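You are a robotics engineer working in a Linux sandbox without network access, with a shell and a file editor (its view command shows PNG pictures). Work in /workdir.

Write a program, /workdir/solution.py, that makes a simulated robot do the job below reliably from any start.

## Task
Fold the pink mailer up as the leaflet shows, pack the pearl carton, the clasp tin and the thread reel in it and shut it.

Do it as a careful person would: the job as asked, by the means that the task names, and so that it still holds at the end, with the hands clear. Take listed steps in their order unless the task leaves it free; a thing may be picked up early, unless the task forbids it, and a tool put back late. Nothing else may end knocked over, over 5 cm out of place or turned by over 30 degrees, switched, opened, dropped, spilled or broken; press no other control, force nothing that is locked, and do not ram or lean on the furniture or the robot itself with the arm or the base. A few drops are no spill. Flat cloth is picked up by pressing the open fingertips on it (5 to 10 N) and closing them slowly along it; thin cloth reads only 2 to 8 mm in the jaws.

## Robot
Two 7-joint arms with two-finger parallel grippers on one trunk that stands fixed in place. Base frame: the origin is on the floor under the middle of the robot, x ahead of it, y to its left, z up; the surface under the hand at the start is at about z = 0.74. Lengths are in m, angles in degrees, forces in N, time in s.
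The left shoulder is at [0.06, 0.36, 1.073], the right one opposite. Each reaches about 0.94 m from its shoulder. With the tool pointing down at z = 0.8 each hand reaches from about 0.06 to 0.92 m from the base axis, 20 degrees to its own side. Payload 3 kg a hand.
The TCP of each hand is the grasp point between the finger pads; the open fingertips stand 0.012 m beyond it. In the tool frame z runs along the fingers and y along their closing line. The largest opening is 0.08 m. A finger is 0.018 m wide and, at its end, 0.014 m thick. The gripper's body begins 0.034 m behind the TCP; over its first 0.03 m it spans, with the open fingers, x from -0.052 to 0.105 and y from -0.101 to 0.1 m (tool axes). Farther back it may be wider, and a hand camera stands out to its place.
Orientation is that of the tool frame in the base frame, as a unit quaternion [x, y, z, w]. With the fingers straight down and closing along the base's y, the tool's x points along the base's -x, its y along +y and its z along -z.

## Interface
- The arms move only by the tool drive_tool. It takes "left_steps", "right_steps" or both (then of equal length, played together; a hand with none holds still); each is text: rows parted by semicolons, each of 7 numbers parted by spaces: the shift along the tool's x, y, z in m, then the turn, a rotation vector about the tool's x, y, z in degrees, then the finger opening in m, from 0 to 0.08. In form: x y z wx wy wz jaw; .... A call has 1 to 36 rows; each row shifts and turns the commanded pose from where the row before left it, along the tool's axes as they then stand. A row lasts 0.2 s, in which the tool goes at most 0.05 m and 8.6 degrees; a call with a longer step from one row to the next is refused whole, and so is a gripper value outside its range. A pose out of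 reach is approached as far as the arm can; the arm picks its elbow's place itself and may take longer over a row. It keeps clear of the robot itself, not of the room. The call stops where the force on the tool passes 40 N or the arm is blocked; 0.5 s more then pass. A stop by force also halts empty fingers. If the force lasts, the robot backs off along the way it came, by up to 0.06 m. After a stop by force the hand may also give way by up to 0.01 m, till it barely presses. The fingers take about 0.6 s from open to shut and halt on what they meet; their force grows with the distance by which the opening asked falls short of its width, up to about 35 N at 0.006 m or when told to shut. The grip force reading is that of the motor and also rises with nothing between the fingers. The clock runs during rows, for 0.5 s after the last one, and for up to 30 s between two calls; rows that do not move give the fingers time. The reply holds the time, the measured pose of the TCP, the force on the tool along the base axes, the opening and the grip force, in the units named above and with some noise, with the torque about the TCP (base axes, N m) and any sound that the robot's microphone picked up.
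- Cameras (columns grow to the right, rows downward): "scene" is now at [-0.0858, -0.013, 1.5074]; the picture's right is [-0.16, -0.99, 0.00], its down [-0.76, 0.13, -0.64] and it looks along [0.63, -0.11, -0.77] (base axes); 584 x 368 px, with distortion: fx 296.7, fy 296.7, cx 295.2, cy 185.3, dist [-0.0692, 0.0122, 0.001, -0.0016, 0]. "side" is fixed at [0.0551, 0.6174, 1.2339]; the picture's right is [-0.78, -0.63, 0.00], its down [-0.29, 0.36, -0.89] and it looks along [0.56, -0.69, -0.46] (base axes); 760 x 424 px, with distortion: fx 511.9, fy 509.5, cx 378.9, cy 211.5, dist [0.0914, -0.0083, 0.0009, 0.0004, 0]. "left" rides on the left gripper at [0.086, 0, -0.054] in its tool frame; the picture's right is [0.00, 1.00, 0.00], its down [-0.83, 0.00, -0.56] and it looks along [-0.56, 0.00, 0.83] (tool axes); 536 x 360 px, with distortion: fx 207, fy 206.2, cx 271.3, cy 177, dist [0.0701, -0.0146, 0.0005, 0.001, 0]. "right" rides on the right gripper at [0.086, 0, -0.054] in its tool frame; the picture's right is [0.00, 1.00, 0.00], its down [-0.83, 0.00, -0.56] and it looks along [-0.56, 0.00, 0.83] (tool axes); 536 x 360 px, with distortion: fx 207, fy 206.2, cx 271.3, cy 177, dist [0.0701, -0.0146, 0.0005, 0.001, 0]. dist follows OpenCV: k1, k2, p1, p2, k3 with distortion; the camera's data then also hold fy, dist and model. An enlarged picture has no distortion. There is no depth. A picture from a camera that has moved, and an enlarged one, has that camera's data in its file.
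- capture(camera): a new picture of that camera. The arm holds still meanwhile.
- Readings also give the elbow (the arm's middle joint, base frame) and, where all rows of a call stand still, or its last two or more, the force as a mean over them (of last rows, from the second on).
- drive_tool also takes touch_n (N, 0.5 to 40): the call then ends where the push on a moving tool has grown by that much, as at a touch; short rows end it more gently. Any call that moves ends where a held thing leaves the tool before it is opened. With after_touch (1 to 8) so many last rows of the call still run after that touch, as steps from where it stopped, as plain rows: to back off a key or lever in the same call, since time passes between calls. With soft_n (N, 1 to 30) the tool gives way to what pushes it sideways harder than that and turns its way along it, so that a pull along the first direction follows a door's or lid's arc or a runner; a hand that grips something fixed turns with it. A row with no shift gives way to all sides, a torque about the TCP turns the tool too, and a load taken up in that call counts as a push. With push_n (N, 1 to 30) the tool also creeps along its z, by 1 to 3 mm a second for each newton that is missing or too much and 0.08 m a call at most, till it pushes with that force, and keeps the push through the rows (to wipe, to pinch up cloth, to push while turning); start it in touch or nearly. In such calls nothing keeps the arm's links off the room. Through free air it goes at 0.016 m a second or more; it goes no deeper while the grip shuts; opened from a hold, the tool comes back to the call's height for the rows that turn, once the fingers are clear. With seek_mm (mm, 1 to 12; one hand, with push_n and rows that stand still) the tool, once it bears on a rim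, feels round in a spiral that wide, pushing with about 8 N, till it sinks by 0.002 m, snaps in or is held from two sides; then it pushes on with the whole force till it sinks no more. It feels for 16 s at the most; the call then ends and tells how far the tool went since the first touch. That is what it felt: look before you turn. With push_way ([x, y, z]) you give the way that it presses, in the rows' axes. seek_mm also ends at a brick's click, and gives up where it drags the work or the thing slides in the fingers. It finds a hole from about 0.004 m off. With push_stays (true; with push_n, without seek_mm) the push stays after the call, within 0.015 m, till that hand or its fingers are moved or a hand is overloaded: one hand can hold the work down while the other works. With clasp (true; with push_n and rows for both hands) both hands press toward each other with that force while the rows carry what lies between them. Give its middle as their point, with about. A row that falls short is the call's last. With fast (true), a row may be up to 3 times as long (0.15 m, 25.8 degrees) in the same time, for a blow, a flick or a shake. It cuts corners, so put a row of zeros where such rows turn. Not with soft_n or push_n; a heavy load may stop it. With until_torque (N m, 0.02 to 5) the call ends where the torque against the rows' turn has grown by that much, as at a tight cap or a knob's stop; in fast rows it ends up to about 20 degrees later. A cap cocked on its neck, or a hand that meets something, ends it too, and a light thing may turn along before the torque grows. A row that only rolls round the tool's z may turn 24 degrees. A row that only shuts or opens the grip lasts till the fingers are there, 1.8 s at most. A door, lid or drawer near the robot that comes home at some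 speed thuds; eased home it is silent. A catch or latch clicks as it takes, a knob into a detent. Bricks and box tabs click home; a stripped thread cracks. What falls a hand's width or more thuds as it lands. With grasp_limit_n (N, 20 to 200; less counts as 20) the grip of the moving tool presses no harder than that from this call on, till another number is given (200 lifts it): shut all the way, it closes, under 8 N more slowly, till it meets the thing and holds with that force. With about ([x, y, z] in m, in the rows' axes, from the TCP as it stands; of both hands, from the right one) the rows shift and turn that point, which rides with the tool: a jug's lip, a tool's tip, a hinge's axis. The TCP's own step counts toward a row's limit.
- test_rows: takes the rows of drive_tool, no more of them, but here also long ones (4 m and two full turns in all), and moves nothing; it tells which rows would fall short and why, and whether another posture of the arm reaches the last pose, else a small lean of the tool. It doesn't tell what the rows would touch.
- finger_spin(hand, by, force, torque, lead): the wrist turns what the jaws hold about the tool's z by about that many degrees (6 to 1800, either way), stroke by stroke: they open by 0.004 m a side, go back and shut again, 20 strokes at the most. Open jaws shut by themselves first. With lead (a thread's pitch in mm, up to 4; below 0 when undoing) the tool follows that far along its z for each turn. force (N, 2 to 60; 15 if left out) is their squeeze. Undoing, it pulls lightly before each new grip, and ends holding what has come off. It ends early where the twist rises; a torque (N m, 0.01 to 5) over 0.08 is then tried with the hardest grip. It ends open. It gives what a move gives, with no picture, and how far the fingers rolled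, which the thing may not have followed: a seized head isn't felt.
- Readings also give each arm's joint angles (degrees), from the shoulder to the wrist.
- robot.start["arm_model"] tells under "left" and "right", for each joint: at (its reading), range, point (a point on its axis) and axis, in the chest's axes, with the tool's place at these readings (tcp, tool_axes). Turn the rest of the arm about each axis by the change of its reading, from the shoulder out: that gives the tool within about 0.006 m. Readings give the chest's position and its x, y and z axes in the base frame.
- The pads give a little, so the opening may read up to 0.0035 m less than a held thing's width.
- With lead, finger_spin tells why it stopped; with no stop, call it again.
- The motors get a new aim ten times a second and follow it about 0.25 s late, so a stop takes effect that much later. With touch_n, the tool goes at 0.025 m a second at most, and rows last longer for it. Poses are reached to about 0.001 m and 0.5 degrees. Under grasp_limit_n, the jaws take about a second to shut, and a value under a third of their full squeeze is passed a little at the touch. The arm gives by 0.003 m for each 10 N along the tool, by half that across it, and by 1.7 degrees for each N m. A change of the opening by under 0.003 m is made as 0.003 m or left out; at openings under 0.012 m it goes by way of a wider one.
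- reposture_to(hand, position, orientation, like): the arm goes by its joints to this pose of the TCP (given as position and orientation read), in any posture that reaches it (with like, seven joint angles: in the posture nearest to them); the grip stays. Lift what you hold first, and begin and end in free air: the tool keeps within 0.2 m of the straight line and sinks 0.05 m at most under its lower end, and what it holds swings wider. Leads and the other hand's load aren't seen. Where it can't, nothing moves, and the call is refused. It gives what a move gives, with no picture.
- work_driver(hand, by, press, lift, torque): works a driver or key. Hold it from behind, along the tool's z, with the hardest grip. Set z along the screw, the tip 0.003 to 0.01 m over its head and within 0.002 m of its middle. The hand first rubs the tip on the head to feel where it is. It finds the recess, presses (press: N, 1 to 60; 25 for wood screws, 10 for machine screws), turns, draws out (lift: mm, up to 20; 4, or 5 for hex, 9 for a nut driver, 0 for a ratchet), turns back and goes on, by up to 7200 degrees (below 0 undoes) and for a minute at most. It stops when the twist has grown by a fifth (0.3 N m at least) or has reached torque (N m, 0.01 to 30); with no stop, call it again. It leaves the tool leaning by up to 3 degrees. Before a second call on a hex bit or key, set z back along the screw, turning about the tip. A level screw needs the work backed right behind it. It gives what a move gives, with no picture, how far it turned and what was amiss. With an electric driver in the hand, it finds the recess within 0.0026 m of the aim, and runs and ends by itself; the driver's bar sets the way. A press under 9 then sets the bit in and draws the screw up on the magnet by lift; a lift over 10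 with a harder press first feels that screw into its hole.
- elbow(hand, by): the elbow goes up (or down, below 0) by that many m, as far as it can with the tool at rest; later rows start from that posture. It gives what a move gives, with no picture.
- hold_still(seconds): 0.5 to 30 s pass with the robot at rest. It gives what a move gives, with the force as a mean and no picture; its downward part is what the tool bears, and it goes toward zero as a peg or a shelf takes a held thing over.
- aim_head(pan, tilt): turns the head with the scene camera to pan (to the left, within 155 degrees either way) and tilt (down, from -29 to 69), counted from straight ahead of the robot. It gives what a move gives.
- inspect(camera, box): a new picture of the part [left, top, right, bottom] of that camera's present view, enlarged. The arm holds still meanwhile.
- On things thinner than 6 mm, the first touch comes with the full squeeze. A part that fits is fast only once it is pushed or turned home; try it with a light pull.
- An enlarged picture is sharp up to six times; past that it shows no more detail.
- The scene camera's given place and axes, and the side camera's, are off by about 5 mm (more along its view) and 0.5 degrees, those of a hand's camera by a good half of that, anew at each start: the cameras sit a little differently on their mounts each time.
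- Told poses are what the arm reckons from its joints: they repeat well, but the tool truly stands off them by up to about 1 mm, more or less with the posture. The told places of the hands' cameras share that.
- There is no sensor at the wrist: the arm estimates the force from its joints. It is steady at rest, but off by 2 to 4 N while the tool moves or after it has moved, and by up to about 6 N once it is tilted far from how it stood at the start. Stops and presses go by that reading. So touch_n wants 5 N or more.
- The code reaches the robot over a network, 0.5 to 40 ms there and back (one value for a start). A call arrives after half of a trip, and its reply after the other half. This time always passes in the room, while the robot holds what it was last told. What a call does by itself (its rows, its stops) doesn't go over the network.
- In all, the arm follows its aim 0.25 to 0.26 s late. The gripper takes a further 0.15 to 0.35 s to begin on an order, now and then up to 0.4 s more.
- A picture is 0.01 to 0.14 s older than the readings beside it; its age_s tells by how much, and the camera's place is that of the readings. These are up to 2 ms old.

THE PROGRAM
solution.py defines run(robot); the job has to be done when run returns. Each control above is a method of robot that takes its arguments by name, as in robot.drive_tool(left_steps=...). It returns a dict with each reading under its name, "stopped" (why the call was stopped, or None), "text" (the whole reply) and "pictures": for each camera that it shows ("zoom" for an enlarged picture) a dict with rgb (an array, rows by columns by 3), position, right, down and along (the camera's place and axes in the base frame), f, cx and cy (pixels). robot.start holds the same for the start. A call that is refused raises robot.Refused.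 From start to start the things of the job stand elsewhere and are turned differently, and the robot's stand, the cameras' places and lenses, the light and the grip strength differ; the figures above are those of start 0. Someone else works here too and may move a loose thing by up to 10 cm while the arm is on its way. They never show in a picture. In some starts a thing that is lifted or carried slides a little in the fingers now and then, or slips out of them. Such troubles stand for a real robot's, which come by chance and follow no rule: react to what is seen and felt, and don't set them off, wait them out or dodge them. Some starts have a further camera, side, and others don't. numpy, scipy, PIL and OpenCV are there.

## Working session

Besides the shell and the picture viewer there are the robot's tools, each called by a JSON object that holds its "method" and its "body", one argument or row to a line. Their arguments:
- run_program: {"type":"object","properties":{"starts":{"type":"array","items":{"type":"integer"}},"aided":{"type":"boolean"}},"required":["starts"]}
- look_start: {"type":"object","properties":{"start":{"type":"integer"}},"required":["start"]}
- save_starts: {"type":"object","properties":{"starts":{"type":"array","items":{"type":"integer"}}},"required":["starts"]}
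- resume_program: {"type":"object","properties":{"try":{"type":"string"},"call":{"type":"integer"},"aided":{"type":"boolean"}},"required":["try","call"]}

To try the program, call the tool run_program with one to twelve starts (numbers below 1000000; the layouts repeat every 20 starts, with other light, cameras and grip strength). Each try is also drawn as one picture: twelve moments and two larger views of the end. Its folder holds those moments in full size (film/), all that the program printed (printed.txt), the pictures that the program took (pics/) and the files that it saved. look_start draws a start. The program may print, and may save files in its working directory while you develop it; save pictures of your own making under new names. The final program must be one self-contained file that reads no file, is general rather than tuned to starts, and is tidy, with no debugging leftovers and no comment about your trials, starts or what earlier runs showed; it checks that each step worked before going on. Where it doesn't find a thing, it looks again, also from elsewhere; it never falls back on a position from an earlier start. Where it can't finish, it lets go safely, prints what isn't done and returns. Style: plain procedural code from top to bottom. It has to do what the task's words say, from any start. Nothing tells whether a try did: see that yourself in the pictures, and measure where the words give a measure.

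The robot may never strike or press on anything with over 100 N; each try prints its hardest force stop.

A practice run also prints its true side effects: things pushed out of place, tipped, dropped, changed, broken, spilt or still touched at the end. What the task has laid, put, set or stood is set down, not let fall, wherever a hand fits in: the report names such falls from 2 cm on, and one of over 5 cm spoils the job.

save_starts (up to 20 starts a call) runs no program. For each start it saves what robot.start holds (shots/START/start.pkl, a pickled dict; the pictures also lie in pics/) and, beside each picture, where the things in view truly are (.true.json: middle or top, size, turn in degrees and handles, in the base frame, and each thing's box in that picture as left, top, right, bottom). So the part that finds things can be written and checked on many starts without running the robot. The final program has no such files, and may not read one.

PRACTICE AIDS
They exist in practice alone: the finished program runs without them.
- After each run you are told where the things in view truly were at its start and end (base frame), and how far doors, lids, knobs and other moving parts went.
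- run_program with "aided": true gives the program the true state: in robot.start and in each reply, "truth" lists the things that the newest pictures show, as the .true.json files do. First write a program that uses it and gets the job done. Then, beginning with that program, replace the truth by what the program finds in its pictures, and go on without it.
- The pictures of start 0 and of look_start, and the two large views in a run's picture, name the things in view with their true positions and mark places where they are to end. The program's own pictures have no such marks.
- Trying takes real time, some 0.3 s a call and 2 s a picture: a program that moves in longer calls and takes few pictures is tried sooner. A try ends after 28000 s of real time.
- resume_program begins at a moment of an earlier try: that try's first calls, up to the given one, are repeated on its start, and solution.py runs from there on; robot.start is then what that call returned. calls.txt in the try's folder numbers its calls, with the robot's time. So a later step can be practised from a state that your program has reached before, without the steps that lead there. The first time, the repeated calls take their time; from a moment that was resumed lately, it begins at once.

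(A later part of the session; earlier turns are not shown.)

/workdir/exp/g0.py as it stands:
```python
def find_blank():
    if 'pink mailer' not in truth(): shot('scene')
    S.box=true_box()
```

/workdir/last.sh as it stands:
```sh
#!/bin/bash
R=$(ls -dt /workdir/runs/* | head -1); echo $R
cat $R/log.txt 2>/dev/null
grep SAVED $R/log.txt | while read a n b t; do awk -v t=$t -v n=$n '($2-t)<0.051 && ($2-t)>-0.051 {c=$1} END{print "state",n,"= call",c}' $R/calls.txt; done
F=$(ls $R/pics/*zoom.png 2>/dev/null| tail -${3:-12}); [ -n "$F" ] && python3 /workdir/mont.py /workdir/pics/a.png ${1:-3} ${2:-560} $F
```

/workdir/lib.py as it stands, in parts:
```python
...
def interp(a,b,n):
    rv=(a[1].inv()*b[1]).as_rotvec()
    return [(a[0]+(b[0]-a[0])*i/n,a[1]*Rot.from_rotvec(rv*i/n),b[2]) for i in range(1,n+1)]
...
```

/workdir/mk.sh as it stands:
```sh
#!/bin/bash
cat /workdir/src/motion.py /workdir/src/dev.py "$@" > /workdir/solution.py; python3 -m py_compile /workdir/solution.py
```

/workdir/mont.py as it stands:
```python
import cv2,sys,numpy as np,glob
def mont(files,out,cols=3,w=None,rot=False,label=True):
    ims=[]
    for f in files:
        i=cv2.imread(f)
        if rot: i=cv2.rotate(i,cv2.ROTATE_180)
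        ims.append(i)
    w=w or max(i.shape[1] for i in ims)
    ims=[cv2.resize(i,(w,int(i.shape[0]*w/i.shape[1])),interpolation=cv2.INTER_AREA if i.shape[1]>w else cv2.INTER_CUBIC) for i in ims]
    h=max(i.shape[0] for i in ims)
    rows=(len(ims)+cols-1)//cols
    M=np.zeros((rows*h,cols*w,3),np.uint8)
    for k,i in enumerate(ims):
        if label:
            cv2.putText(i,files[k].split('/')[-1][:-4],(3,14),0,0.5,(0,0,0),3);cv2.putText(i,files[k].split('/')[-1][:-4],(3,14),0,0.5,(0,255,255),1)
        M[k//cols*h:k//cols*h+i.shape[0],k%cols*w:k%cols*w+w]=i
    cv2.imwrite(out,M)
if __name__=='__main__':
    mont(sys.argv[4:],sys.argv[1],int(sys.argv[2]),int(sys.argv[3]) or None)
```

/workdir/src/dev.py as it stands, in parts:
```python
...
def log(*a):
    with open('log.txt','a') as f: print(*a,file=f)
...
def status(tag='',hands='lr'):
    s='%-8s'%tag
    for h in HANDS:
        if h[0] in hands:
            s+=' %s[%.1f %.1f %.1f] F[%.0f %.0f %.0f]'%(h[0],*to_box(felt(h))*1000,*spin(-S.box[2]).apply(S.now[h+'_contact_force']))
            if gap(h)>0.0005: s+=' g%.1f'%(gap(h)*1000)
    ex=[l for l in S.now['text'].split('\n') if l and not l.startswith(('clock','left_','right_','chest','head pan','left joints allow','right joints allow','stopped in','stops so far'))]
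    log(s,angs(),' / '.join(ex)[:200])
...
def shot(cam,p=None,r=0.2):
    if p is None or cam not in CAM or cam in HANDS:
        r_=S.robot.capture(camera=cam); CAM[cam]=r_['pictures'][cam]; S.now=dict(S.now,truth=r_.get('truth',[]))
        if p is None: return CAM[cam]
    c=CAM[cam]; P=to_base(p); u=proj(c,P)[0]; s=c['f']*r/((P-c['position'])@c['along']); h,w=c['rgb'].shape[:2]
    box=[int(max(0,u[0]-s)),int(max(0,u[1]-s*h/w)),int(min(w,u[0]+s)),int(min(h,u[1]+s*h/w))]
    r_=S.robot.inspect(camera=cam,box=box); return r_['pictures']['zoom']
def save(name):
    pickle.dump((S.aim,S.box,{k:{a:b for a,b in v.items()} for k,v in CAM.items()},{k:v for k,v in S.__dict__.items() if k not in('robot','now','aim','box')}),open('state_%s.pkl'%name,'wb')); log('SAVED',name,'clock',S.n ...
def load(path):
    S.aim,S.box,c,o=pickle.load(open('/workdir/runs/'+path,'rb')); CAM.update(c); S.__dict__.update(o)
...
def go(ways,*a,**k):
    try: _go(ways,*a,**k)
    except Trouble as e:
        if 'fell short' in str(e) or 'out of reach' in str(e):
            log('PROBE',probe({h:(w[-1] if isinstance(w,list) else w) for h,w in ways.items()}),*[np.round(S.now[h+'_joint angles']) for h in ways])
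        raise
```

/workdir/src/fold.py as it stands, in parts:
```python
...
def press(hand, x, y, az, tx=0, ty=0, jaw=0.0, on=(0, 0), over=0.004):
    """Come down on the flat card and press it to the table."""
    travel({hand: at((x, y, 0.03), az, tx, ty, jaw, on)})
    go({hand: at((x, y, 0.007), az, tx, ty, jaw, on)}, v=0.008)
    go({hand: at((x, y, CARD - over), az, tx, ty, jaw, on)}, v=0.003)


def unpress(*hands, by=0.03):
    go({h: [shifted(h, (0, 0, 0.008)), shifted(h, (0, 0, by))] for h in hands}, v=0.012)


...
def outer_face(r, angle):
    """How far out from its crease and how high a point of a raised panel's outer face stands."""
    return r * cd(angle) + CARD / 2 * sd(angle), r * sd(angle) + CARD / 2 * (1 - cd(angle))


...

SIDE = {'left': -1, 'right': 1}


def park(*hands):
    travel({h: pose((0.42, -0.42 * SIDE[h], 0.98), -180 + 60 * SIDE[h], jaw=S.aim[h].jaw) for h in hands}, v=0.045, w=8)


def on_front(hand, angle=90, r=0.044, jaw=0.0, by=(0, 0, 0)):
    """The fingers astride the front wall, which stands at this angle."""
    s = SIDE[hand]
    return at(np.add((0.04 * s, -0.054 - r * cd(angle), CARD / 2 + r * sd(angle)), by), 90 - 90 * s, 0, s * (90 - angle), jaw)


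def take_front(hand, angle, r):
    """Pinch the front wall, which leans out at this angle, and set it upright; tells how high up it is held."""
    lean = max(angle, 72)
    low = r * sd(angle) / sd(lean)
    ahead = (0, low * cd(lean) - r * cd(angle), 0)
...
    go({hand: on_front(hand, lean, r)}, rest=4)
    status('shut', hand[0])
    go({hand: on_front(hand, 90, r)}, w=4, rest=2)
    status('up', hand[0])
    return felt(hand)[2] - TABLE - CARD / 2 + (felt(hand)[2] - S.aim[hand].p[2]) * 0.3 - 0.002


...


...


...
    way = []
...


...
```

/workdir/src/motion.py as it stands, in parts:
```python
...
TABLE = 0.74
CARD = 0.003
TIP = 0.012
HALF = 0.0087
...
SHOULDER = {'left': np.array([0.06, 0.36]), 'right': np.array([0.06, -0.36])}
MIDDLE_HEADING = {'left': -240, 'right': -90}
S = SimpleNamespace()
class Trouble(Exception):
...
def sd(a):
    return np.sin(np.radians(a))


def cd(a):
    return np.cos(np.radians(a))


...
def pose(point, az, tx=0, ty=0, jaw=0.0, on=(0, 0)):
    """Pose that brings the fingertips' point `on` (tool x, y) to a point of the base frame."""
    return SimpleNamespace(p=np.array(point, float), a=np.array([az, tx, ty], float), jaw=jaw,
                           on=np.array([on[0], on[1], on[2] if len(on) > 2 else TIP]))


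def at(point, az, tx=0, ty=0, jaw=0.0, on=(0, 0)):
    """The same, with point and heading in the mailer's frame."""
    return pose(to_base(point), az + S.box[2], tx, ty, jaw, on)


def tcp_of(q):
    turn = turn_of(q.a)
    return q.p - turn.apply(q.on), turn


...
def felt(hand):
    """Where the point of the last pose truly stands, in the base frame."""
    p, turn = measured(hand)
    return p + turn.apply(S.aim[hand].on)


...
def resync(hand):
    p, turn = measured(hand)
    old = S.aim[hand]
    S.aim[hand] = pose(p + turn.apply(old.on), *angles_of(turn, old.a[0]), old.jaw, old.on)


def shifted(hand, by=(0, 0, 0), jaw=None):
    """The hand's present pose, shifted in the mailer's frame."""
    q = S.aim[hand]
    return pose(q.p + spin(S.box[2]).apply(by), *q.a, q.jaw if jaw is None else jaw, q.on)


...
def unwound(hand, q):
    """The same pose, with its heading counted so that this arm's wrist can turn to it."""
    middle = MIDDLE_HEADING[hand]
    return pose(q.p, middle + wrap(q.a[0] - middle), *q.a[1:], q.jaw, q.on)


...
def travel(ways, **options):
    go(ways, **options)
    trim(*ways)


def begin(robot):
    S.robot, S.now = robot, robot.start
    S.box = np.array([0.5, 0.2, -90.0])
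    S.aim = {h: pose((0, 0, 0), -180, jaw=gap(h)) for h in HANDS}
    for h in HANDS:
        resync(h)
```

```bash
cd /workdir && python3 - <<'E'
s=open('src/fold.py').read()
i=s.index("def take_front")
s=s[:i]+'''def take_front(hand, angle, r):
    """Pinch the front wall, which leans out at this angle, and set it upright; tells how high up it is held."""
    lean = max(angle, 72)
    low = r * sd(angle) / sd(lean)
    ahead = (0, low * cd(lean) - r * cd(angle), 0)
    travel({hand: on_front(hand, lean, 0.09, 0.06, ahead)})
    go({hand: on_front(hand, lean, low, 0.06, ahead)}, v=0.015)
    go({hand: [on_front(hand, lean, low, 0.02, ahead), on_front(hand, lean, r, 0.012)]}, v=0.003)
    go({hand: on_front(hand, lean, r)}, rest=4)
    status('shut', hand[0])
    go({hand: on_front(hand, 90, r)}, w=4, rest=2)
    status('up', hand[0])
    return felt(hand)[2] - TABLE - CARD / 2 + (felt(hand)[2] - S.aim[hand].p[2]) * 0.3 - 0.002


def leave_front(hand, r, angle=80):
    go({hand: on_front(hand, angle, r)}, w=4)
    go({hand: on_front(hand, angle, r, 0.05)}, rest=3)
    go({hand: on_front(hand, angle, 0.09, 0.05)})


def set_front_crease():
    """Card springs back, so the wall is held well past upright for a while."""
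    for angle, r, most, rest in ((52, 0.028, 116, 10), (66, 0.046, 129, 70)):
        r = take_front('right', angle, r)
        go({'right': on_front('right', most, r)}, w=3, rest=rest)
        status('most', 'r')
        leave_front('right', r)
        status('rest', 'r')


def slide_by_front(hand, r, box):
    """Take the mailer along by its front wall."""
    start = S.box.copy()
    way = []
    for f in np.linspace(0, 1, 6)[1:]:
        S.box = start + f * (np.array(box) - start)
        way.append(on_front(hand, 88, r, by=(0, 0, 0.002)))
    go({hand: way + [on_front(hand, 88, r)]}, v=0.015)


def start_back_crease(r):
    """With the back wall held flat, the base is tilted up; laid down again, it leaves the lid standing off the table."""
    def tilted(b):
        return on_front('right', 88 + 0.35 * b, r, by=(0, 0.108 * (1 - cd(b)), 0.108 * sd(b)))
    press('left', 0.03, 0.108, 90, 26, 0.04, (HALF, 0), over=0.004)
    go({'right': [tilted(b) for b in range(0, 49, 8)]}, v=0.006, rest=15)
    status('tilt')
    shot('side', (0, 0.05, 0.05), 0.25)
    go({'right': [tilted(b) for b in (40, 32, 24)]}, v=0.008)
    unpress('left', by=0.16)
    go({'right': [tilted(b) for b in (16, 8, 0)]}, v=0.008)
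    status('down')


def raise_lid():
    """A slanted finger takes the lid by its far edge and bends the back wall well past upright."""
    def finger(r, angle, up=0):
        out, z = outer_face(r, angle)
        return at((0.03, 0.054 + out, z), 90, np.interp(angle, (90, 140), (22, 5)), on=(-HALF, 0, TIP - up))
    press('right', 0.151, -0.003, 0, 28, 0, (HALF, 0), over=0.003)
    travel({'left': finger(0.26, 30, 0.02)})
    go({'left': [finger(0.245, 7, 0.02), finger(0.222, 8, 0.02)]}, v=0.015)
    status('in')
    for A in (range(12, 41, 7), range(48, 81, 8)):
        go({'left': [finger(0.222, a, 0.02) for a in A]}, v=0.012)
        status('a%d' % A[-1])
    go({'left': [finger(0.2, 90), finger(0.17, 100), finger(0.14, 112), finger(0.125, 124)]}, v=0.012)
    status('a124')
    for a in (130, 136, 141):
        go({'left': finger(0.125, a)}, v=0.006)
        status('a%d' % a)
    shot('side', (0, 0.0, 0.05), 0.25)
    go({'left': finger(0.125, 141)}, rest=70)
    go({'left': [finger(0.125, a) for a in (130, 115)] + [finger(0.16, 100), finger(0.19, 85), finger(0.2, 70), finger(0.27, 68)]}, v=0.012)
    status('back')
    unpress('right', by=0.1)
    shot('side', (0, 0.0, 0.08), 0.3)
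'''
open('src/fold.py','w').write(s)
E
cat > exp/g1.py <<'E'
def job():
    load('044_start0/state_front.pkl')
    park('left'); find_blank()
    set_front_crease()
    r=take_front('right',76,0.032)
    slide_by_front('right',r,(S.edge+0.085,0.21,-90)); status('slid'); save('slid')
    start_back_crease(r)
    leave_front('right',r); status('left'); save('started')
    raise_lid(); save('lid')
E
./mk.sh src/place.py src/fold.py exp/g0.py exp/g1.py
```

```text
(no output)
```

{"method": "resume_program", "body": {
  "try": "044_start0",
  "call": 23,
  "aided": true
}}

```text
start 0: the program ran to its end; ended at 106 s after 27 calls; force stops 0; side effects: mailer front is still touched; picture: runs/048_start0/film.png
truly, at the start (base frame, m): pink mailer middle [0.509, 0.07, 0.741], turned -86.0 degrees; pearl carton middle [0.628, -0.228, 0.759], turned -80.0 degrees; pink mailer inside top [0.513, 0.07, 0.743], turned -86.0 degrees; clasp tin middle [0.549, -0.242, 0.758], turned -84.0 degrees; thread reel middle [0.469, -0.242, 0.758], turned -84.0 degrees; beige project board middle [0.549, -0.237, 0.745], turned -84.0 degrees; pink mailer right inner wall middle [0.522, -0.119, 0.741], turned to 0.0 degrees (shut 90.0, open 0.0); pink mailer back wall middle [0.595, 0.075, 0.741], turned to -0.0 degrees (shut 90.0, open 0.0); pink mailer left back ear middle [0.586, 0.184, 0.741], turned to 0.0 degrees (shut 90.0, open 0.0); pink mailer right wall top middle [0.52, -0.085, 0.741], turned to 0.0 degrees (shut 90.0, open 0.0); pink mailer left lid wing middle [0.672, 0.181, 0.741], turned to 0.0 degrees (shut 90.0, open 0.0); pink mailer left outer wall middle [0.501, 0.189, 0.741], turned to -0.0 degrees (shut 90.0, open 0.0); pink mailer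 lid middle [0.678, 0.081, 0.741], turned to -0.0 degrees (shut 90.0, open 0.0); teal t-shirt middle [0.706, -0.462, 0.776], its own corners (two of the hem, then the upper outer ends) [[0.71, -0.541, 0.745], [0.702, -0.469, 0.745], [0.804, -0.412, 0.745], [0.629, -0.516, 0.745]], the middle of its top edge [0.729, -0.378, 0.749], 20% lying open; pink mailer left wall top middle [0.499, 0.224, 0.741], turned to 0.0 degrees (shut 90.0, open 0.0); pink mailer right front ear middle [0.433, -0.045, 0.741], turned to -0.0 degrees (shut 90.0, open 0.0)
truly, at the end (base frame, m): pink mailer middle [0.38, 0.209, 0.742], turned -90.0 degrees; pink mailer inside top [0.384, 0.209, 0.743], turned -90.0 degrees; clasp tin middle [0.549, -0.242, 0.758], turned -84.0 degrees; thread reel middle [0.469, -0.242, 0.758], turned -84.0 degrees; pink mailer front wall middle [0.325, 0.209, 0.773], turned to 87.9 degrees (shut 90.0, open 0.0); pink mailer right front ear middle [0.325, 0.101, 0.772], turned to 0.0 degrees (shut 90.0, open 0.0); pink mailer right outer wall middle [0.38, 0.089, 0.742], turned to 0.2 degrees (shut 90.0, open 0.0); pink mailer right wall top middle [0.38, 0.055, 0.742], turned to -0.0 degrees (shut 90.0, open 0.0); pink mailer left front ear middle [0.325, 0.318, 0.772], turned to 0.0 degrees (shut 90.0, open 0.0); pink mailer back wall middle [0.465, 0.209, 0.742], turned to -0.0 degrees (shut 90.0, open 0.0); pink mailer right back ear middle [0.464, 0.101, 0.742], turned to 0.2 degrees (shut 90.0, open 0.0); pink mailer right inner wall middle [0.38, 0.02, 0.742], turned to 0.0 degrees (shut 90.0, open 0.0); pink mailer left outer wall middle [0.38, 0.329, 0.742], turned to 0.1 degrees (shut 90.0, open 0.0); pink mailer left wall top middle [0.38,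 0.364, 0.742], turned to -0.0 degrees (shut 90.0, open 0.0); pink mailer left back ear middle [0.464, 0.318, 0.742], turned to 0.1 degrees (shut 90.0, open 0.0); pink mailer lid middle [0.549, 0.209, 0.741], turned to 0.0 degrees (shut 90.0, open 0.0)
truly, parts that move: pink mailer right inner wall turns from 90 (shut) to 0 (open) degrees: 0 at the start, 0 to 0 on the way, 0 at the end; pink mailer back wall turns from 90 (shut) to 0 (open) degrees: -0 at the start, -0 to 0.1 on the way, -0 at the end; pink mailer left back ear turns from 90 (shut) to 0 (open) degrees: 0 at the start, 0 to 0.1 on the way, 0.1 at the end; pink mailer right wall top turns from 90 (shut) to 0 (open) degrees: 0 at the start, 0 to 0 on the way, -0 at the end; pink mailer left lid wing turns from 90 (shut) to 0 (open) degrees: 0 at the start, 0 to 0 on the way, 0 at the end; pink mailer left outer wall turns from 90 (shut) to 0 (open) degrees: -0 at the start, -0 to 0.1 on the way, 0.1 at the end; pink mailer lid turns from 90 (shut) to 0 (open) degrees: -0 at the start, -0 to -0 on the way, 0 at the end; pink mailer left wall top turns from 90 (shut) to 0 (open) degrees: 0 at the start, 0 to 0 on the way, -0 at the end
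```

```bash
cd /workdir && ./last.sh
```

```text
/workdir/runs/048_start0
shut     r[38.7 -61.8 33.5] F[0 1 13] g2.9 FW=70 M(0 5 2 y0 t0) 
up       r[38.4 -51.8 35.3] F[1 2 10] g2.9 FW=88 M(-1 4 1 y0 t0) 
most     r[39.7 -39.7 32.0] F[1 -1 2] g2.9 FW=116 M(-0 -1 1 y0 t0) 
rest     r[39.4 -70.5 89.5] F[-1 1 0] g50.2 FW=63 M(1 -0 2 y0 t0) 
shut     r[39.4 -67.9 47.0] F[-2 -0 6] g2.7 FW=70 M(1 3 2 y0 t0) 
up       r[39.1 -53.8 49.8] F[-1 1 8] g2.7 FW=88 M(1 2 1 y0 t0) 
most     r[39.7 -24.6 39.0] F[-1 -0 3] g2.7 FW=129 M(2 -1 1 y0 t0) 
rest     r[40.2 -70.4 88.7] F[-1 1 1] g50.2 FW=76 M(1 -0 2 y0 t0) 
shut     r[40.4 -62.6 32.5] F[-1 -1 1] g2.9 FW=76 M(1 -1 2 y0 t0) 
up       r[40.9 -54.7 33.4] F[-0 -2 2] g2.9 FW=90 M(1 -0 2 y0 t0) 
slid     l[-210.0 40.2 240.6] F[-2 -0 0] g40.3 r[39.8 -55.5 33.2] F[2 -1 5] g2.9 FW=88 M(1 -0 2 y0 t0) 
SAVED slid clock 105.8
el
    go(ways, **options)
    ~~^^^^^^^^^^^^^^^^^
  File "solution.py", line 236, in go
    try: _go(ways,*a,**k)
         ~~~^^^^^^^^^^^^^
  File "solution.py", line 134, in go
    plan[h] += [between(last[h], goal[h], k / n) for k in range(1, n + 1)]
                ~~~~~~~^^^^^^^^^^^^^^^^^^^^^^^^^
  File "solution.py", line 109, in between
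    return pose(a.p + (b.p - a.p) * f, *(a.a + (b.a - a.a) * f), a.jaw + (b.jaw - a.jaw) * f, b.on)
                                                                          ~~~~~~^~~~~~~
TypeError: unsupported operand type(s) for -: 'tuple' and 'float'

state slid = call 50
```

```bash
cd /workdir && sed -i "s/press('left', 0.03, 0.108, 90, 26, 0.04,/press('left', 0.03, 0.108, 90, 26, 0, 0.04,/; s/press('right', 0.151, -0.003, 0, 28, 0,/press('right', 0.151, -0.003, 0, 28, 0, 0,/" src/fold.py
cat > exp/g1.py <<'E'
def job():
    load('048_start0/state_slid.pkl'); r=0.031
    start_back_crease(r)
    leave_front('right',r); status('left'); save('started')
    raise_lid(); save('lid')
E
./mk.sh src/place.py src/fold.py exp/g0.py exp/g1.py
```

```text
(no output)
```

{"method": "resume_program", "body": {
  "try": "048_start0",
  "call": 50,
  "aided": true
}}

```text
start 0: the program ran to its end; ended at 115 s after 7 calls; force stops 0; side effects: mailer front is still touched; mailer back is still touched; picture: runs/049_start0/film.png
truly, at the start (base frame, m): pink mailer middle [0.509, 0.07, 0.741], turned -86.0 degrees; pearl carton middle [0.628, -0.228, 0.759], turned -80.0 degrees; pink mailer inside top [0.513, 0.07, 0.743], turned -86.0 degrees; clasp tin middle [0.549, -0.242, 0.758], turned -84.0 degrees; thread reel middle [0.469, -0.242, 0.758], turned -84.0 degrees; beige project board middle [0.549, -0.237, 0.745], turned -84.0 degrees; pink mailer right inner wall middle [0.522, -0.119, 0.741], turned to 0.0 degrees (shut 90.0, open 0.0); pink mailer back wall middle [0.595, 0.075, 0.741], turned to -0.0 degrees (shut 90.0, open 0.0); pink mailer left back ear middle [0.586, 0.184, 0.741], turned to 0.0 degrees (shut 90.0,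 open 0.0); pink mailer right wall top middle [0.52, -0.085, 0.741], turned to 0.0 degrees (shut 90.0, open 0.0); pink mailer left lid wing middle [0.672, 0.181, 0.741], turned to 0.0 degrees (shut 90.0, open 0.0); pink mailer left outer wall middle [0.501, 0.189, 0.741], turned to -0.0 degrees (shut 90.0, open 0.0); pink mailer lid middle [0.678, 0.081, 0.741], turned to -0.0 degrees (shut 90.0, open 0.0); teal t-shirt middle [0.706, -0.462, 0.776], its own corners (two of the hem, then the upper outer ends) [[0.71, -0.541, 0.745], [0.702, -0.469, 0.745], [0.804, -0.412, 0.745], [0.629, -0.516, 0.745]], the middle of its top edge [0.729, -0.378, 0.749], 20% lying open; pink mailer left wall top middle [0.499, 0.224, 0.741], turned to 0.0 degrees (shut 90.0, open 0.0); pink mailer right front ear middle [0.433, -0.045, 0.741], turned to -0.0 degrees (shut 90.0, open 0.0)
truly, at the end (base frame, m): pink mailer middle [0.383, 0.209, 0.765], turned -90.0 degrees; pearl carton middle [0.628, -0.228, 0.759], turned -80.0 degrees; pink mailer inside top [0.388, 0.209, 0.765], turned -90.0 degrees; clasp tin middle [0.549, -0.242, 0.758], turned -84.0 degrees; thread reel middle [0.469, -0.242, 0.758], turned -84.0 degrees; pink mailer back wall middle [0.467, 0.209, 0.745], turned to 10.3 degrees (shut 90.0, open 0.0); pink mailer front wall middle [0.335, 0.209, 0.811], turned to 78.8 degrees (shut 90.0, open 0.0); pink mailer right front ear middle [0.335, 0.1, 0.81], turned to 0.0 degrees (shut 90.0, open 0.0); pink mailer lid middle [0.55, 0.21, 0.741], turned to 6.7 degrees (shut 90.0, open 0.0); pink mailer right back ear middle [0.465, 0.101, 0.745], turned to 0.2 degrees (shut 90.0, open 0.0); pink mailer right lid wing middle [0.551, 0.109, 0.742], turned to 0.2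 degrees (shut 90.0, open 0.0); pink mailer right outer wall middle [0.384, 0.089, 0.765], turned to 0.2 degrees (shut 90.0, open 0.0); pink mailer right wall top middle [0.384, 0.054, 0.765], turned to -0.0 degrees (shut 90.0, open 0.0); pink mailer left back ear middle [0.465, 0.318, 0.745], turned to 0.1 degrees (shut 90.0, open 0.0); pink mailer left lid wing middle [0.55, 0.31, 0.742], turned to 0.1 degrees (shut 90.0, open 0.0); pink mailer left front ear middle [0.335, 0.318, 0.81], turned to 0.0 degrees (shut 90.0, open 0.0)
truly, parts that move: pink mailer right inner wall turns from 90 (shut) to 0 (open) degrees: 0 at the start, 0 to 0 on the way, 0 at the end; pink mailer back wall turns from 90 (shut) to 0 (open) degrees: -0 at the start, -0 to 10.3 on the way, 10.3 at the end; pink mailer left back ear turns from 90 (shut) to 0 (open) degrees: 0 at the start, 0 to 0.1 on the way, 0.1 at the end; pink mailer right wall top turns from 90 (shut) to 0 (open) degrees: 0 at the start, 0 to 0 on the way, -0 at the end; pink mailer left lid wing turns from 90 (shut) to 0 (open) degrees: 0 at the start, 0 to 0.1 on the way, 0.1 at the end; pink mailer left outer wall turns from 90 (shut) to 0 (open) degrees: -0 at the start, -0 to 0.1 on the way, 0.1 at the end; pink mailer lid turns from 90 (shut) to 0 (open) degrees: -0 at the start, -0 to 6.7 on the way, 6.7 at the end; pink mailer left wall top turns from 90 (shut) to 0 (open) degrees: 0 at the start, 0 to 0 on the way, -0 at the end
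```

```bash
cd /workdir && ./last.sh
```

```text
/workdir/runs/049_start0
PROBE right short: row 1 (row 1: meets the other arm; 0.054 m and 10.0d; no clear posture reaches the last pose from here) [ 75.  32. -13. 114.  19.  39. -42.]
TROUBLE right hand out of reach, approached as far as the arm can: row 10 (row 10: the arm would meet the other arm; short by 0.005 m and 1.0 degrees) ['job:429', 'start_back_crease:392', 'go:236']
abort    l[30.5 108.9 3.9] F[-2 -3 15] g40.1 r[40.1 -44.8 72.0] F[-1 -2 1] g2.9 BW=10 FW=79 L=7 M(1 3 25 y0 t17) right hand out of reach, approached as far as the arm can: row 10 (row 10: the arm would meet the other arm; short by 0.005 m and 1.0 degrees)
```

```bash
cd /workdir && python3 - <<'E'
s=open('src/fold.py').read()
s=s.replace("take_front('right', angle, r)","take_front('left', angle, r)").replace("go({'right': on_front('right', most, r)}","go({'left': on_front('left', most, r)}").replace("leave_front('right', r)","leave_front('left', r)").replace("status('most', 'r')","status('most', 'l')").replace("status('rest', 'r')","status('rest', 'l')")
i=s.index("def start_back_crease"); j=s.index("def raise_lid")
s=s[:i]+'''def start_back_crease(r):
    """With the back wall held flat, the base is tilted up; laid down again, it leaves the lid standing off the table."""
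    def tilted(b):
        return on_front('left', 88 + 0.15 * b, r, by=(0, 0.108 * (1 - cd(b)), 0.108 * sd(b)))
    press('right', 0.04, 0.085, 90, 24, 0, 0.04, (HALF, 0), over=0.004)
    go({'left': [tilted(b) for b in range(0, 49, 8)]}, v=0.006, rest=15)
    status('tilt')
    shot('side', (0, 0.05, 0.05), 0.25)
    go({'left': [tilted(b) for b in (40, 32, 24)]}, v=0.008)
    unpress('right', by=0.12)
    travel({'right': at((0.2, 0.03, 0.14), 0, 28, 0, 0, (HALF, 0))})
    go({'left': [tilted(b) for b in (16, 8, 0)]}, v=0.008)
    status('down')


'''+s[j:]
open('src/fold.py','w').write(s)
E
cat > exp/g1.py <<'E'
def job():
    load('044_start0/state_front.pkl')
    park('right'); find_blank()
    set_front_crease()
    r=take_front('left',76,0.032)
    slide_by_front('left',r,(S.edge+0.075,0.21,-90)); status('slid'); save('slid')
    start_back_crease(r)
    leave_front('left',r); status('left'); save('started')
    raise_lid(); save('lid')
E
./mk.sh src/place.py src/fold.py exp/g0.py exp/g1.py
```

```text
(no output)
```

{"method": "resume_program", "body": {
  "try": "044_start0",
  "call": 23,
  "aided": true
}}

```text
start 0: the program ran to its end; ended at 120 s after 31 calls; force stops 0; side effects: mailer front is still touched; picture: runs/050_start0/film.png
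truly, at the start (base frame, m): pink mailer middle [0.509, 0.07, 0.741], turned -86.0 degrees; pearl carton middle [0.628, -0.228, 0.759], turned -80.0 degrees; pink mailer inside top [0.513, 0.07, 0.743], turned -86.0 degrees; clasp tin middle [0.549, -0.242, 0.758], turned -84.0 degrees; thread reel middle [0.469, -0.242, 0.758], turned -84.0 degrees; beige project board middle [0.549, -0.237, 0.745], turned -84.0 degrees; pink mailer right inner wall middle [0.522, -0.119, 0.741], turned to 0.0 degrees (shut 90.0, open 0.0); pink mailer back wall middle [0.595, 0.075, 0.741], turned to -0.0 degrees (shut 90.0, open 0.0); pink mailer left back ear middle [0.586, 0.184, 0.741], turned to 0.0 degrees (shut 90.0, open 0.0); pink mailer right wall top middle [0.52, -0.085, 0.741], turned to 0.0 degrees (shut 90.0, open 0.0); pink mailer left lid wing middle [0.672, 0.181, 0.741], turned to 0.0 degrees (shut 90.0, open 0.0); pink mailer left outer wall middle [0.501, 0.189, 0.741], turned to -0.0 degrees (shut 90.0, open 0.0); pink mailer lid middle [0.678, 0.081, 0.741], turned to -0.0 degrees (shut 90.0, open 0.0); teal t-shirt middle [0.706, -0.462, 0.776], its own corners (two of the hem, then the upper outer ends) [[0.71, -0.541, 0.745], [0.702, -0.469, 0.745], [0.804, -0.412, 0.745], [0.629, -0.516, 0.745]], the middle of its top edge [0.729, -0.378, 0.749], 20% lying open; pink mailer left wall top middle [0.499, 0.224, 0.741], turned to 0.0 degrees (shut 90.0, open 0.0); pink mailer right front ear middle [0.433, -0.045, 0.741], turned to -0.0 degrees (shut 90.0, open 0.0)
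truly, at the end (base frame, m): pink mailer middle [0.369, 0.21, 0.742], turned -90.0 degrees; pearl carton middle [0.628, -0.228, 0.759], turned -80.0 degrees; pink mailer inside top [0.373, 0.21, 0.743], turned -90.0 degrees; clasp tin middle [0.549, -0.242, 0.758], turned -84.0 degrees; thread reel middle [0.469, -0.242, 0.758], turned -84.0 degrees; pink mailer front wall middle [0.314, 0.21, 0.773], turned to 87.7 degrees (shut 90.0, open 0.0); pink mailer right back ear middle [0.454, 0.102, 0.742], turned to 0.5 degrees (shut 90.0, open 0.0); pink mailer left front ear middle [0.313, 0.318, 0.772], turned to 0.0 degrees (shut 90.0, open 0.0); pink mailer right outer wall middle [0.37, 0.09, 0.742], turned to 0.2 degrees (shut 90.0, open 0.0); pink mailer left outer wall middle [0.368, 0.33, 0.742], turned to 0.3 degrees (shut 90.0, open 0.0); pink mailer right wall top middle [0.37, 0.055, 0.742], turned to -0.0 degrees (shut 90.0, open 0.0); pink mailer right lid wing middle [0.54, 0.111, 0.742], turned to 0.5 degrees (shut 90.0, open 0.0); pink mailer back wall middle [0.455, 0.211, 0.742], turned to -0.0 degrees (shut 90.0, open 0.0); pink mailer right inner wall middle [0.371, 0.021, 0.742], turned to 0.0 degrees (shut 90.0, open 0.0); pink mailer left wall top middle [0.368, 0.365, 0.742], turned to 0.0 degrees (shut 90.0, open 0.0); pink mailer right front ear middle [0.315, 0.101, 0.772], turned to 0.0 degrees (shut 90.0, open 0.0)
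truly, parts that move: pink mailer right inner wall turns from 90 (shut) to 0 (open) degrees: 0 at the start, 0 to 0 on the way, 0 at the end; pink mailer back wall turns from 90 (shut) to 0 (open) degrees: -0 at the start, -0 to 0.2 on the way, -0 at the end; pink mailer left back ear turns from 90 (shut) to 0 (open) degrees: 0 at the start, 0 to 0.4 on the way, 0.4 at the end; pink mailer right wall top turns from 90 (shut) to 0 (open) degrees: 0 at the start, 0 to 0 on the way, -0 at the end; pink mailer left lid wing turns from 90 (shut) to 0 (open) degrees: 0 at the start, 0 to 0 on the way, 0 at the end; pink mailer left outer wall turns from 90 (shut) to 0 (open) degrees: -0 at the start, -0 to 0.3 on the way, 0.3 at the end; pink mailer lid turns from 90 (shut) to 0 (open) degrees: -0 at the start, -0 to -0 on the way, 0 at the end; pink mailer left wall top turns from 90 (shut) to 0 (open) degrees: 0 at the start, 0 to 0 on the way, 0 at the end
```

```bash
cd /workdir && ./last.sh | grep -v '^shut\|^up'
```

```text
/workdir/runs/050_start0
most     l[-39.6 -39.3 32.1] F[-4 1 1] g2.9 FW=115 M(0 0 2 y1 t0) 
rest     l[-39.2 -68.9 90.6] F[-3 -0 2] g50.0 FW=63 M(-2 0 2 y0 t0) 
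most     l[-40.4 -23.8 40.2] F[-4 -2 4] g2.7 FW=129 M(-0 -1 1 y0 t0) 
rest     l[-39.5 -70.4 90.5] F[-1 -0 -2] g50.0 FW=76 M(-0 -1 2 y0 t0) 
slid     l[-39.4 -55.1 33.5] F[-2 -2 9] g2.9 r[629.0 48.7 240.0] F[-0 -0 1] FW=88 M(1 -0 2 y0 t0) 
SAVED slid clock 114.3
PROBE right short: row 1 (row 1: joint 1, 2 at its end (1 is at the shoulder); 0.069 m and 14.0d; another posture of the arm reaches the last pose) [164. -99. -93.  99. -78.  86. -85.]
TROUBLE right hand out of reach, approached as far as the arm can: row 20 (row 20: joint 1, 2 at its end (1 is at the shoulder); short by 0.011 m and 2.0 degrees) ['job:434', 'start_back_crease:391', 'press:291', 'travel:158', 'go:236']
abort    l[-40.3 -55.4 33.1] F[-0 -2 10] g2.9 r[105.3 80.6 52.8] F[-1 -0 1] g37.2 FW=88 M(-0 -1 2 y1 t0) right hand out of reach, approached as far as the arm can: row 20 (row 20: joint 1, 2 at its end (1 is at the shoulder); short by 0.011 m and 2.0 degrees)
state slid = call 50
```

```bash
cd /workdir && python3 -c "
import pickle,numpy as np
np.set_printoptions(precision=3,suppress=True)
s=pickle.load(open('shots/0/start.pkl','rb'))
print(s.keys())
m=s['arm_model']
for h in m:
    print(h,type(m[h]))
    print(m[h])
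" | cut -c1-1500; grep -n "joints allow" -A0 <(python3 -c "
import pickle
print(pickle.load(open('shots/0/start.pkl','rb'))['text'])")
```

```text
dict_keys(['stopped', 'text', 'clock', 'left_position', 'left_orientation', 'left_contact_force', 'left_torque', 'left_finger_gap', 'left_grip_force', 'left_joint angles', 'left_elbow', 'right_position', 'right_orientation', 'right_contact_force', 'right_torque', 'right_finger_gap', 'right_grip_force', 'right_joint angles', 'right_elbow', 'chest position', 'chest axes', 'head pan, tilt', 'pictures', 'arm_model'])
left <class 'dict'>
{'at': [18.39, 4.13, 5.7, 111.48, -0.55, 64.51, 24.16], 'range': [[-164.0, 164.0], [-99.0, 99.0], [-164.0, 164.0], [6.0, 174.0], [-164.0, 164.0], [-33.0, 179.0], [-209.0, 119.0]], 'point': [[0.06, 0.36, 0.0], [0.06, 0.36, 0.0], [0.0816, 0.3528, 0.3152], [0.1567, 0.3192, 0.3093], [0.5052, 0.1628, 0.2178], [0.5052, 0.1628, 0.2178], [0.5853, 0.1268, 0.1106]], 'axis': [[0.0, 0.0, -1.0], [0.3156, 0.9489, 0.0], [-0.0684, 0.0227, -0.9974], [0.408, 0.913, -0.0072], [-0.8221, 0.3708, 0.432], [0.4118, 0.9113, 0.0015], [0.0011, -0.0021, 1.0]], 'slides': [False, False, False, False, False, False, False], 'tcp': [0.5852, 0.127, 0.0106], 'tool_axes': [[-1.0, 0.0028, 0.0011], [0.0028, 1.0, 0.0021], [-0.0011, 0.0021, -1.0]]}
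right <class 'dict'>
{'at': [0.67, -20.19, 4.57, 153.5, 2.15, 46.62, 3.59], 'range': [[-164.0, 164.0], [-99.0, 99.0], [-164.0, 164.0], [6.0, 174.0], [-164.0, 164.0], [-33.0, 179.0], [-209.0, 119.0]], 'point': [[0.06, -0.36, 0.0], [0.06, -0.36, 0.0], [-0.0491, -0.3613, 0.2966], [0.028, -0.3538, 0.325], [0.3631, -0.3303, 0.1213], [0.3631, -0.3303, 0.1213], [0.4509, -0.325, 0.0144]], 'axis': [[0.0, 0.0, 1.0], [-0.0118, 0.9999, 0.0], [-0.3451, -0.0041, 0.9386], [-0.0865, 0.9959, -0.0275], [0.7258, 0.0441, -0.6865], [-0.0609, 0.9981, -0.0002], [0.0004, -0.0002, -1.0]], 'slides': [False, False, False, False, False, False, False], 'tcp': [0.451, -0.325, -0.0856], 'tool_axes': [[-1.0, 0.0018, -0.0004], [0.0018, 1.0, -0.0002], [0.0004, -0.0002, -1.0]]}
```

```bash
cd /workdir && python3 - <<'E'
s=open('src/motion.py').read()
s=s.replace("MIDDLE_HEADING =","SIDE = {'left': -1, 'right': 1}\nMIDDLE_HEADING =")
s=s.replace("def begin(robot):",'''def swing(hand, q):
    """Go through free air by the joints, and arrive with the elbow up and the wrist unwound."""
    q = unwound(hand, q)
    p, turn = tcp_of(q)
    out = (p - 0.2 * turn.apply([0, 0, 1]))[:2] - SHOULDER[hand]
    bearing = np.degrees(np.arctan2(out[1], out[0]))
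    like = [SIDE[hand] * bearing, 15, 0, 120, 0, 60, SIDE[hand] * (bearing - q.a[0] - 180)]
    try:
        S.now = S.robot.reposture_to(hand=hand, position=p.tolist(), orientation=turn.as_quat().tolist(), like=like)
    except S.robot.Refused as why:
        raise Trouble(str(why))
    S.aim[hand] = pose(q.p, *q.a, S.aim[hand].jaw, q.on)
    if S.now['stopped'] or np.linalg.norm(felt(hand) - q.p) > 0.006:
        resync(hand)
        raise Trouble(S.now['stopped'] or 'the %s arm did not get there' % hand)


def begin(robot):''')
open('src/motion.py','w').write(s)
s=open('src/fold.py').read()
s=s.replace("SIDE = {'left': -1, 'right': 1}\n\n\n","")
s=s.replace("""    travel({h: pose((0.42, -0.42 * SIDE[h], 0.98), -180 + 60 * SIDE[h], jaw=S.aim[h].jaw) for h in hands}, v=0.045, w=8)
""","""    for h in hands:
        swing(h, pose((0.5, {'left': 0.6, 'right': -0.25}[h], 0.95), MIDDLE_HEADING[h]))
""")
s=s.replace("""    press('right', 0.04, 0.085, 90""","""    swing('right', at((0.04, 0.1, 0.12), 90, 24, on=(HALF, 0)))
    press('right', 0.04, 0.085, 90""")
s=s.replace("""    travel({'right': at((0.2, 0.03, 0.14), 0, 28, 0, 0, (HALF, 0))})
""","""    swing('right', at((0.2, 0.03, 0.14), 0, 28, on=(HALF, 0)))
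""")
s=s.replace("""    travel({'left': finger(0.26, 30, 0.02)})
""","""    go({'left': shifted('left', (0, 0, 0.08))})
    swing('left', finger(0.28, 35, 0.02))
""")
open('src/fold.py','w').write(s)
s=open('src/dev.py').read()
s+='''_swing=swing
def swing(h,q):
    _swing(h,q); log('swing',h,np.round(S.now[h+'_joint angles']),'err',(felt(h)-q.p)*1000)
'''
open('src/dev.py','w').write(s)
E
cat > exp/g1.py <<'E'
def job():
    load('050_start0/state_slid.pkl'); r=0.031
    start_back_crease(r)
    leave_front('left',r); status('left'); save('started')
    raise_lid(); save('lid')
E
./mk.sh src/place.py src/fold.py exp/g0.py exp/g1.py
```

```text
(no output)
```

{"method": "resume_program", "body": {
  "try": "050_start0",
  "call": 50,
  "aided": true
}}

```text
start 0: the program ran to its end; ended at 194 s after 31 calls; force stops 0; side effects: none; picture: runs/051_start0/film.png
truly, at the start (base frame, m): pink mailer middle [0.509, 0.07, 0.741], turned -86.0 degrees; pearl carton middle [0.628, -0.228, 0.759], turned -80.0 degrees; pink mailer inside top [0.513, 0.07, 0.743], turned -86.0 degrees; clasp tin middle [0.549, -0.242, 0.758], turned -84.0 degrees; thread reel middle [0.469, -0.242, 0.758], turned -84.0 degrees; beige project board middle [0.549, -0.237, 0.745], turned -84.0 degrees; pink mailer right inner wall middle [0.522, -0.119, 0.741], turned to 0.0 degrees (shut 90.0, open 0.0); pink mailer back wall middle [0.595, 0.075, 0.741], turned to -0.0 degrees (shut 90.0, open 0.0); pink mailer left back ear middle [0.586, 0.184, 0.741], turned to 0.0 degrees (shut 90.0, open 0.0); pink mailer right wall top middle [0.52, -0.085, 0.741], turned to 0.0 degrees (shut 90.0, open 0.0); pink mailer left lid wing middle [0.672, 0.181, 0.741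], turned to 0.0 degrees (shut 90.0, open 0.0); pink mailer left outer wall middle [0.501, 0.189, 0.741], turned to -0.0 degrees (shut 90.0, open 0.0); pink mailer lid middle [0.678, 0.081, 0.741], turned to -0.0 degrees (shut 90.0, open 0.0); teal t-shirt middle [0.706, -0.462, 0.776], its own corners (two of the hem, then the upper outer ends) [[0.71, -0.541, 0.745], [0.702, -0.469, 0.745], [0.804, -0.412, 0.745], [0.629, -0.516, 0.745]], the middle of its top edge [0.729, -0.378, 0.749], 20% lying open; pink mailer left wall top middle [0.499, 0.224, 0.741], turned to 0.0 degrees (shut 90.0, open 0.0); pink mailer right front ear middle [0.433, -0.045, 0.741], turned to -0.0 degrees (shut 90.0, open 0.0)
truly, at the end (base frame, m): pink mailer middle [0.365, 0.211, 0.742], turned -89.0 degrees; pearl carton middle [0.628, -0.228, 0.759], turned -80.0 degrees; pink mailer inside top [0.369, 0.211, 0.743], turned -89.0 degrees; clasp tin middle [0.549, -0.242, 0.758], turned -84.0 degrees; thread reel middle [0.469, -0.242, 0.758], turned -84.0 degrees; pink mailer right front ear middle [0.305, 0.101, 0.77], turned to 0.0 degrees (shut 90.0, open 0.0); pink mailer right wall top middle [0.369, 0.056, 0.742], turned to 0.7 degrees (shut 90.0, open 0.0); pink mailer right lid wing middle [0.467, 0.113, 0.836], turned to -5.1 degrees (shut 90.0, open 0.0); pink mailer right outer wall middle [0.368, 0.091, 0.742], turned to -0.0 degrees (shut 90.0, open 0.0); pink mailer right inner wall middle [0.37, 0.022, 0.742], turned to 0.0 degrees (shut 90.0, open 0.0); pink mailer tuck flap middle [0.454, 0.213, 0.915], turned to 1.5 degrees (shut 90.0, open 0.0); pink mailer right back ear middle [0.444, 0.104, 0.762], turned to 0.5 degrees (shut 90.0, open 0.0); pink mailer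 lid middle [0.462, 0.213, 0.835], turned to 53.8 degrees (shut 90.0, open 0.0); pink mailer front wall middle [0.302, 0.209, 0.771], turned to 73.6 degrees (shut 90.0, open 0.0); pink mailer back wall middle [0.443, 0.213, 0.762], turned to 41.2 degrees (shut 90.0, open 0.0); pink mailer left lid wing middle [0.459, 0.314, 0.835], turned to 0.3 degrees (shut 90.0, open 0.0)
truly, parts that move: pink mailer right inner wall turns from 90 (shut) to 0 (open) degrees: 0 at the start, 0 to 0 on the way, 0 at the end; pink mailer back wall turns from 90 (shut) to 0 (open) degrees: -0 at the start, -0 to 79.3 on the way, 41.2 at the end; pink mailer left back ear turns from 90 (shut) to 0 (open) degrees: 0 at the start, 0 to 0.4 on the way, 0.4 at the end; pink mailer right wall top turns from 90 (shut) to 0 (open) degrees: 0 at the start, 0 to 1.3 on the way, 0.7 at the end; pink mailer left lid wing turns from 90 (shut) to 0 (open) degrees: 0 at the start, 0 to 0.3 on the way, 0.3 at the end; pink mailer left outer wall turns from 90 (shut) to 0 (open) degrees: -0 at the start, -0 to 0.3 on the way, 0.3 at the end; pink mailer lid turns from 90 (shut) to 0 (open) degrees: -0 at the start, -0 to 91.7 on the way, 53.8 at the end; pink mailer left wall top turns from 90 (shut) to 0 (open) degrees: 0 at the start, 0 to 0 on the way, 0 at the end
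```

```bash
cd /workdir && ./last.sh
```

```text
/workdir/runs/051_start0
swing right [  32.   46.   20.   82.    3.   71. -132.] err [0.2 0.  0.4]
tilt     l[-40.8 -16.7 112.7] F[-6 -2 -3] g2.9 r[39.6 86.1 2.8] F[1 -2 10] g40.3 BW=46 FW=50 M(0 17 41 y1 t46) 
swing right [ -2.  11.  51. 144.  53.  13. -94.] err [-0.7  0.8  0.2]
down     l[-39.5 -55.8 33.1] F[-4 -0 1] g2.9 r[199.1 29.3 140.3] F[-1 -2 -0] g40.1 BW=19 FW=88 M(-0 -1 2 y1 t0) 
left     l[-40.0 -69.9 90.2] F[-2 -2 -2] g50.3 r[199.0 29.6 140.2] F[-1 -1 1] g40.1 BW=18 FW=74 M(0 0 19 y1 t18) 
SAVED started clock 145.2
swing left [   6.   38.   11.   88.   -1.   75. -163.] err [-0.4  0.1 -0.2]
in       l[29.9 273.7 31.1] F[-3 0 0] r[151.3 -2.1 2.5] F[-0 -2 8] BW=18 FW=74 M(-1 -3 2 y1 t0) 
a40      l[29.6 225.2 143.8] F[-3 1 -1] r[151.2 -2.2 2.5] F[-0 -2 8] BW=35 FW=74 L=6 M(-1 -4 2 y1 t0) 
a80      l[30.5 93.2 220.2] F[-5 -1 -1] r[151.1 -2.2 2.6] F[-1 -2 8] BW=72 FW=74 L=11 M(-1 -4 2 y1 t0) TF=3 
a124     l[30.0 -15.0 107.8] F[-4 -0 1] r[151.1 -2.1 2.6] F[-0 -1 8] BW=65 FW=74 L=88 M(-1 -4 1 y1 t0) RLW=-2 
a130     l[29.9 -25.2 99.2] F[-4 0 2] r[151.2 -2.4 2.7] F[-0 -2 8] BW=70 FW=74 L=90 M(-1 -4 2 y1 t0) RLW=-8 
a136     l[30.1 -34.4 90.8] F[-3 1 2] r[151.2 -2.4 2.7] F[0 -2 8] BW=75 FW=74 L=91 M(-1 -4 2 y1 t0) RLW=-13 
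a141     l[30.2 -42.1 83.1] F[-4 0 1] r[151.0 -2.5 2.7] F[1 -2 8] BW=79 FW=74 L=91 M(-1 -5 2 y1 t0) RLW=-16 ROW=-2 
back     l[29.4 156.5 252.5] F[-4 -1 0] r[150.9 -2.2 2.7] F[-1 -1 8] BW=41 FW=74 L=54 M(-1 -5 2 y1 t0) RLW=-5 
SAVED lid clock 194.4
state started = call 63
state lid = call 81
```

View /workdir/pics/a.png

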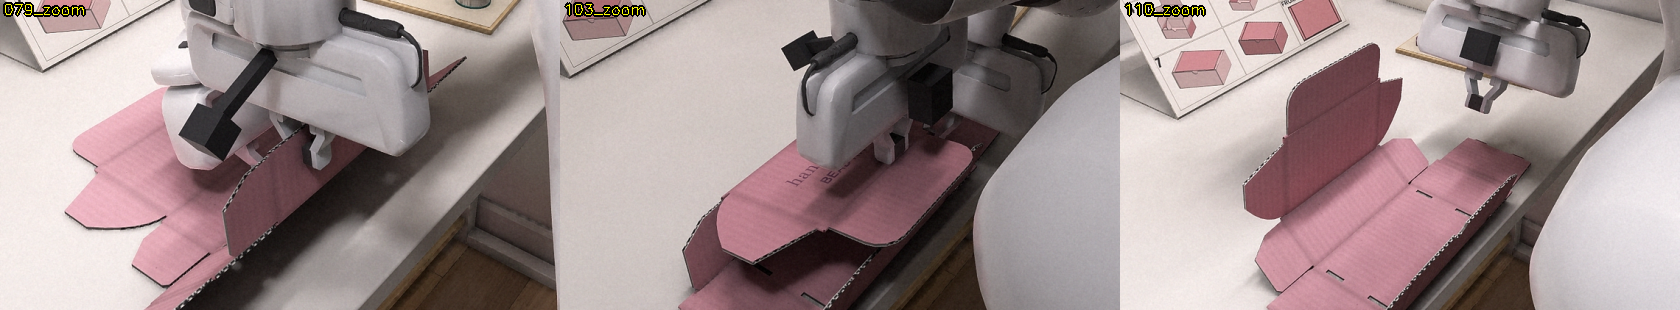

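```bash
cd /workdir && python3 - <<'E'
s=open('src/fold.py').read()
i=s.index("def raise_lid")
s=s[:i]+'''def raise_lid():
    """A slanted finger takes the lid by its far edge and bends the back wall well past upright."""
    def finger(r, angle, up=0):
        out, z = outer_face(r, angle)
        return at((0.02, 0.054 + out, z), 90, np.interp(angle, (20, 70), (22, 32)), on=(-HALF, 0, TIP - up))
    go({'left': shifted('left', (0, 0, 0.08))})
    swing('left', finger(0.28, 35, 0.02))
    go({'left': [finger(0.245, 7, 0.02), finger(0.222, 8, 0.02)]}, v=0.015)
    go({'left': [finger(0.222, a, 0.02) for a in range(12, 62, 7)] + [finger(0.2, a) for a in (70, 80, 90, 100)]}, v=0.012)
    status('a100')
    for r, a in ((0.17, 106), (0.13, 110), (0.09, 114), (0.09, 125), (0.09, 133), (0.09, 139)):
        go({'left': finger(r, a)}, v=0.01)
        status('a%d' % a, 'l')
    shot('side', (0, 0.0, 0.05), 0.25)
    go({'left': finger(0.09, 139)}, rest=70)
    go({'left': [finger(0.09, a) for a in (125, 112)] + [finger(0.2, 108)] + [finger(0.2, a) for a in (98, 88, 78, 68)] + [finger(0.28, 66)]}, v=0.012)
    status('back')
    unpress('right', by=0.1)
    status('free')
    shot('side', (0, 0.0, 0.08), 0.3)
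'''
s=s.replace("""    swing('right', at((0.2, 0.03, 0.14), 0, 28, on=(HALF, 0)))
    go({'left': [tilted(b) for b in (16, 8, 0)]}, v=0.008)
""","""    swing('right', at((0.2, 0.0, 0.14), 0, 28, on=(HALF, 0)))
    go({'left': [tilted(b) for b in (16, 8, 0)]}, v=0.008)
    press('right', 0.151, -0.003, 0, 28, 0, 0, (HALF, 0), over=0.003)
""")
open('src/fold.py','w').write(s)
E
./mk.sh src/place.py src/fold.py exp/g0.py exp/g1.py
```

```text
(no output)
```

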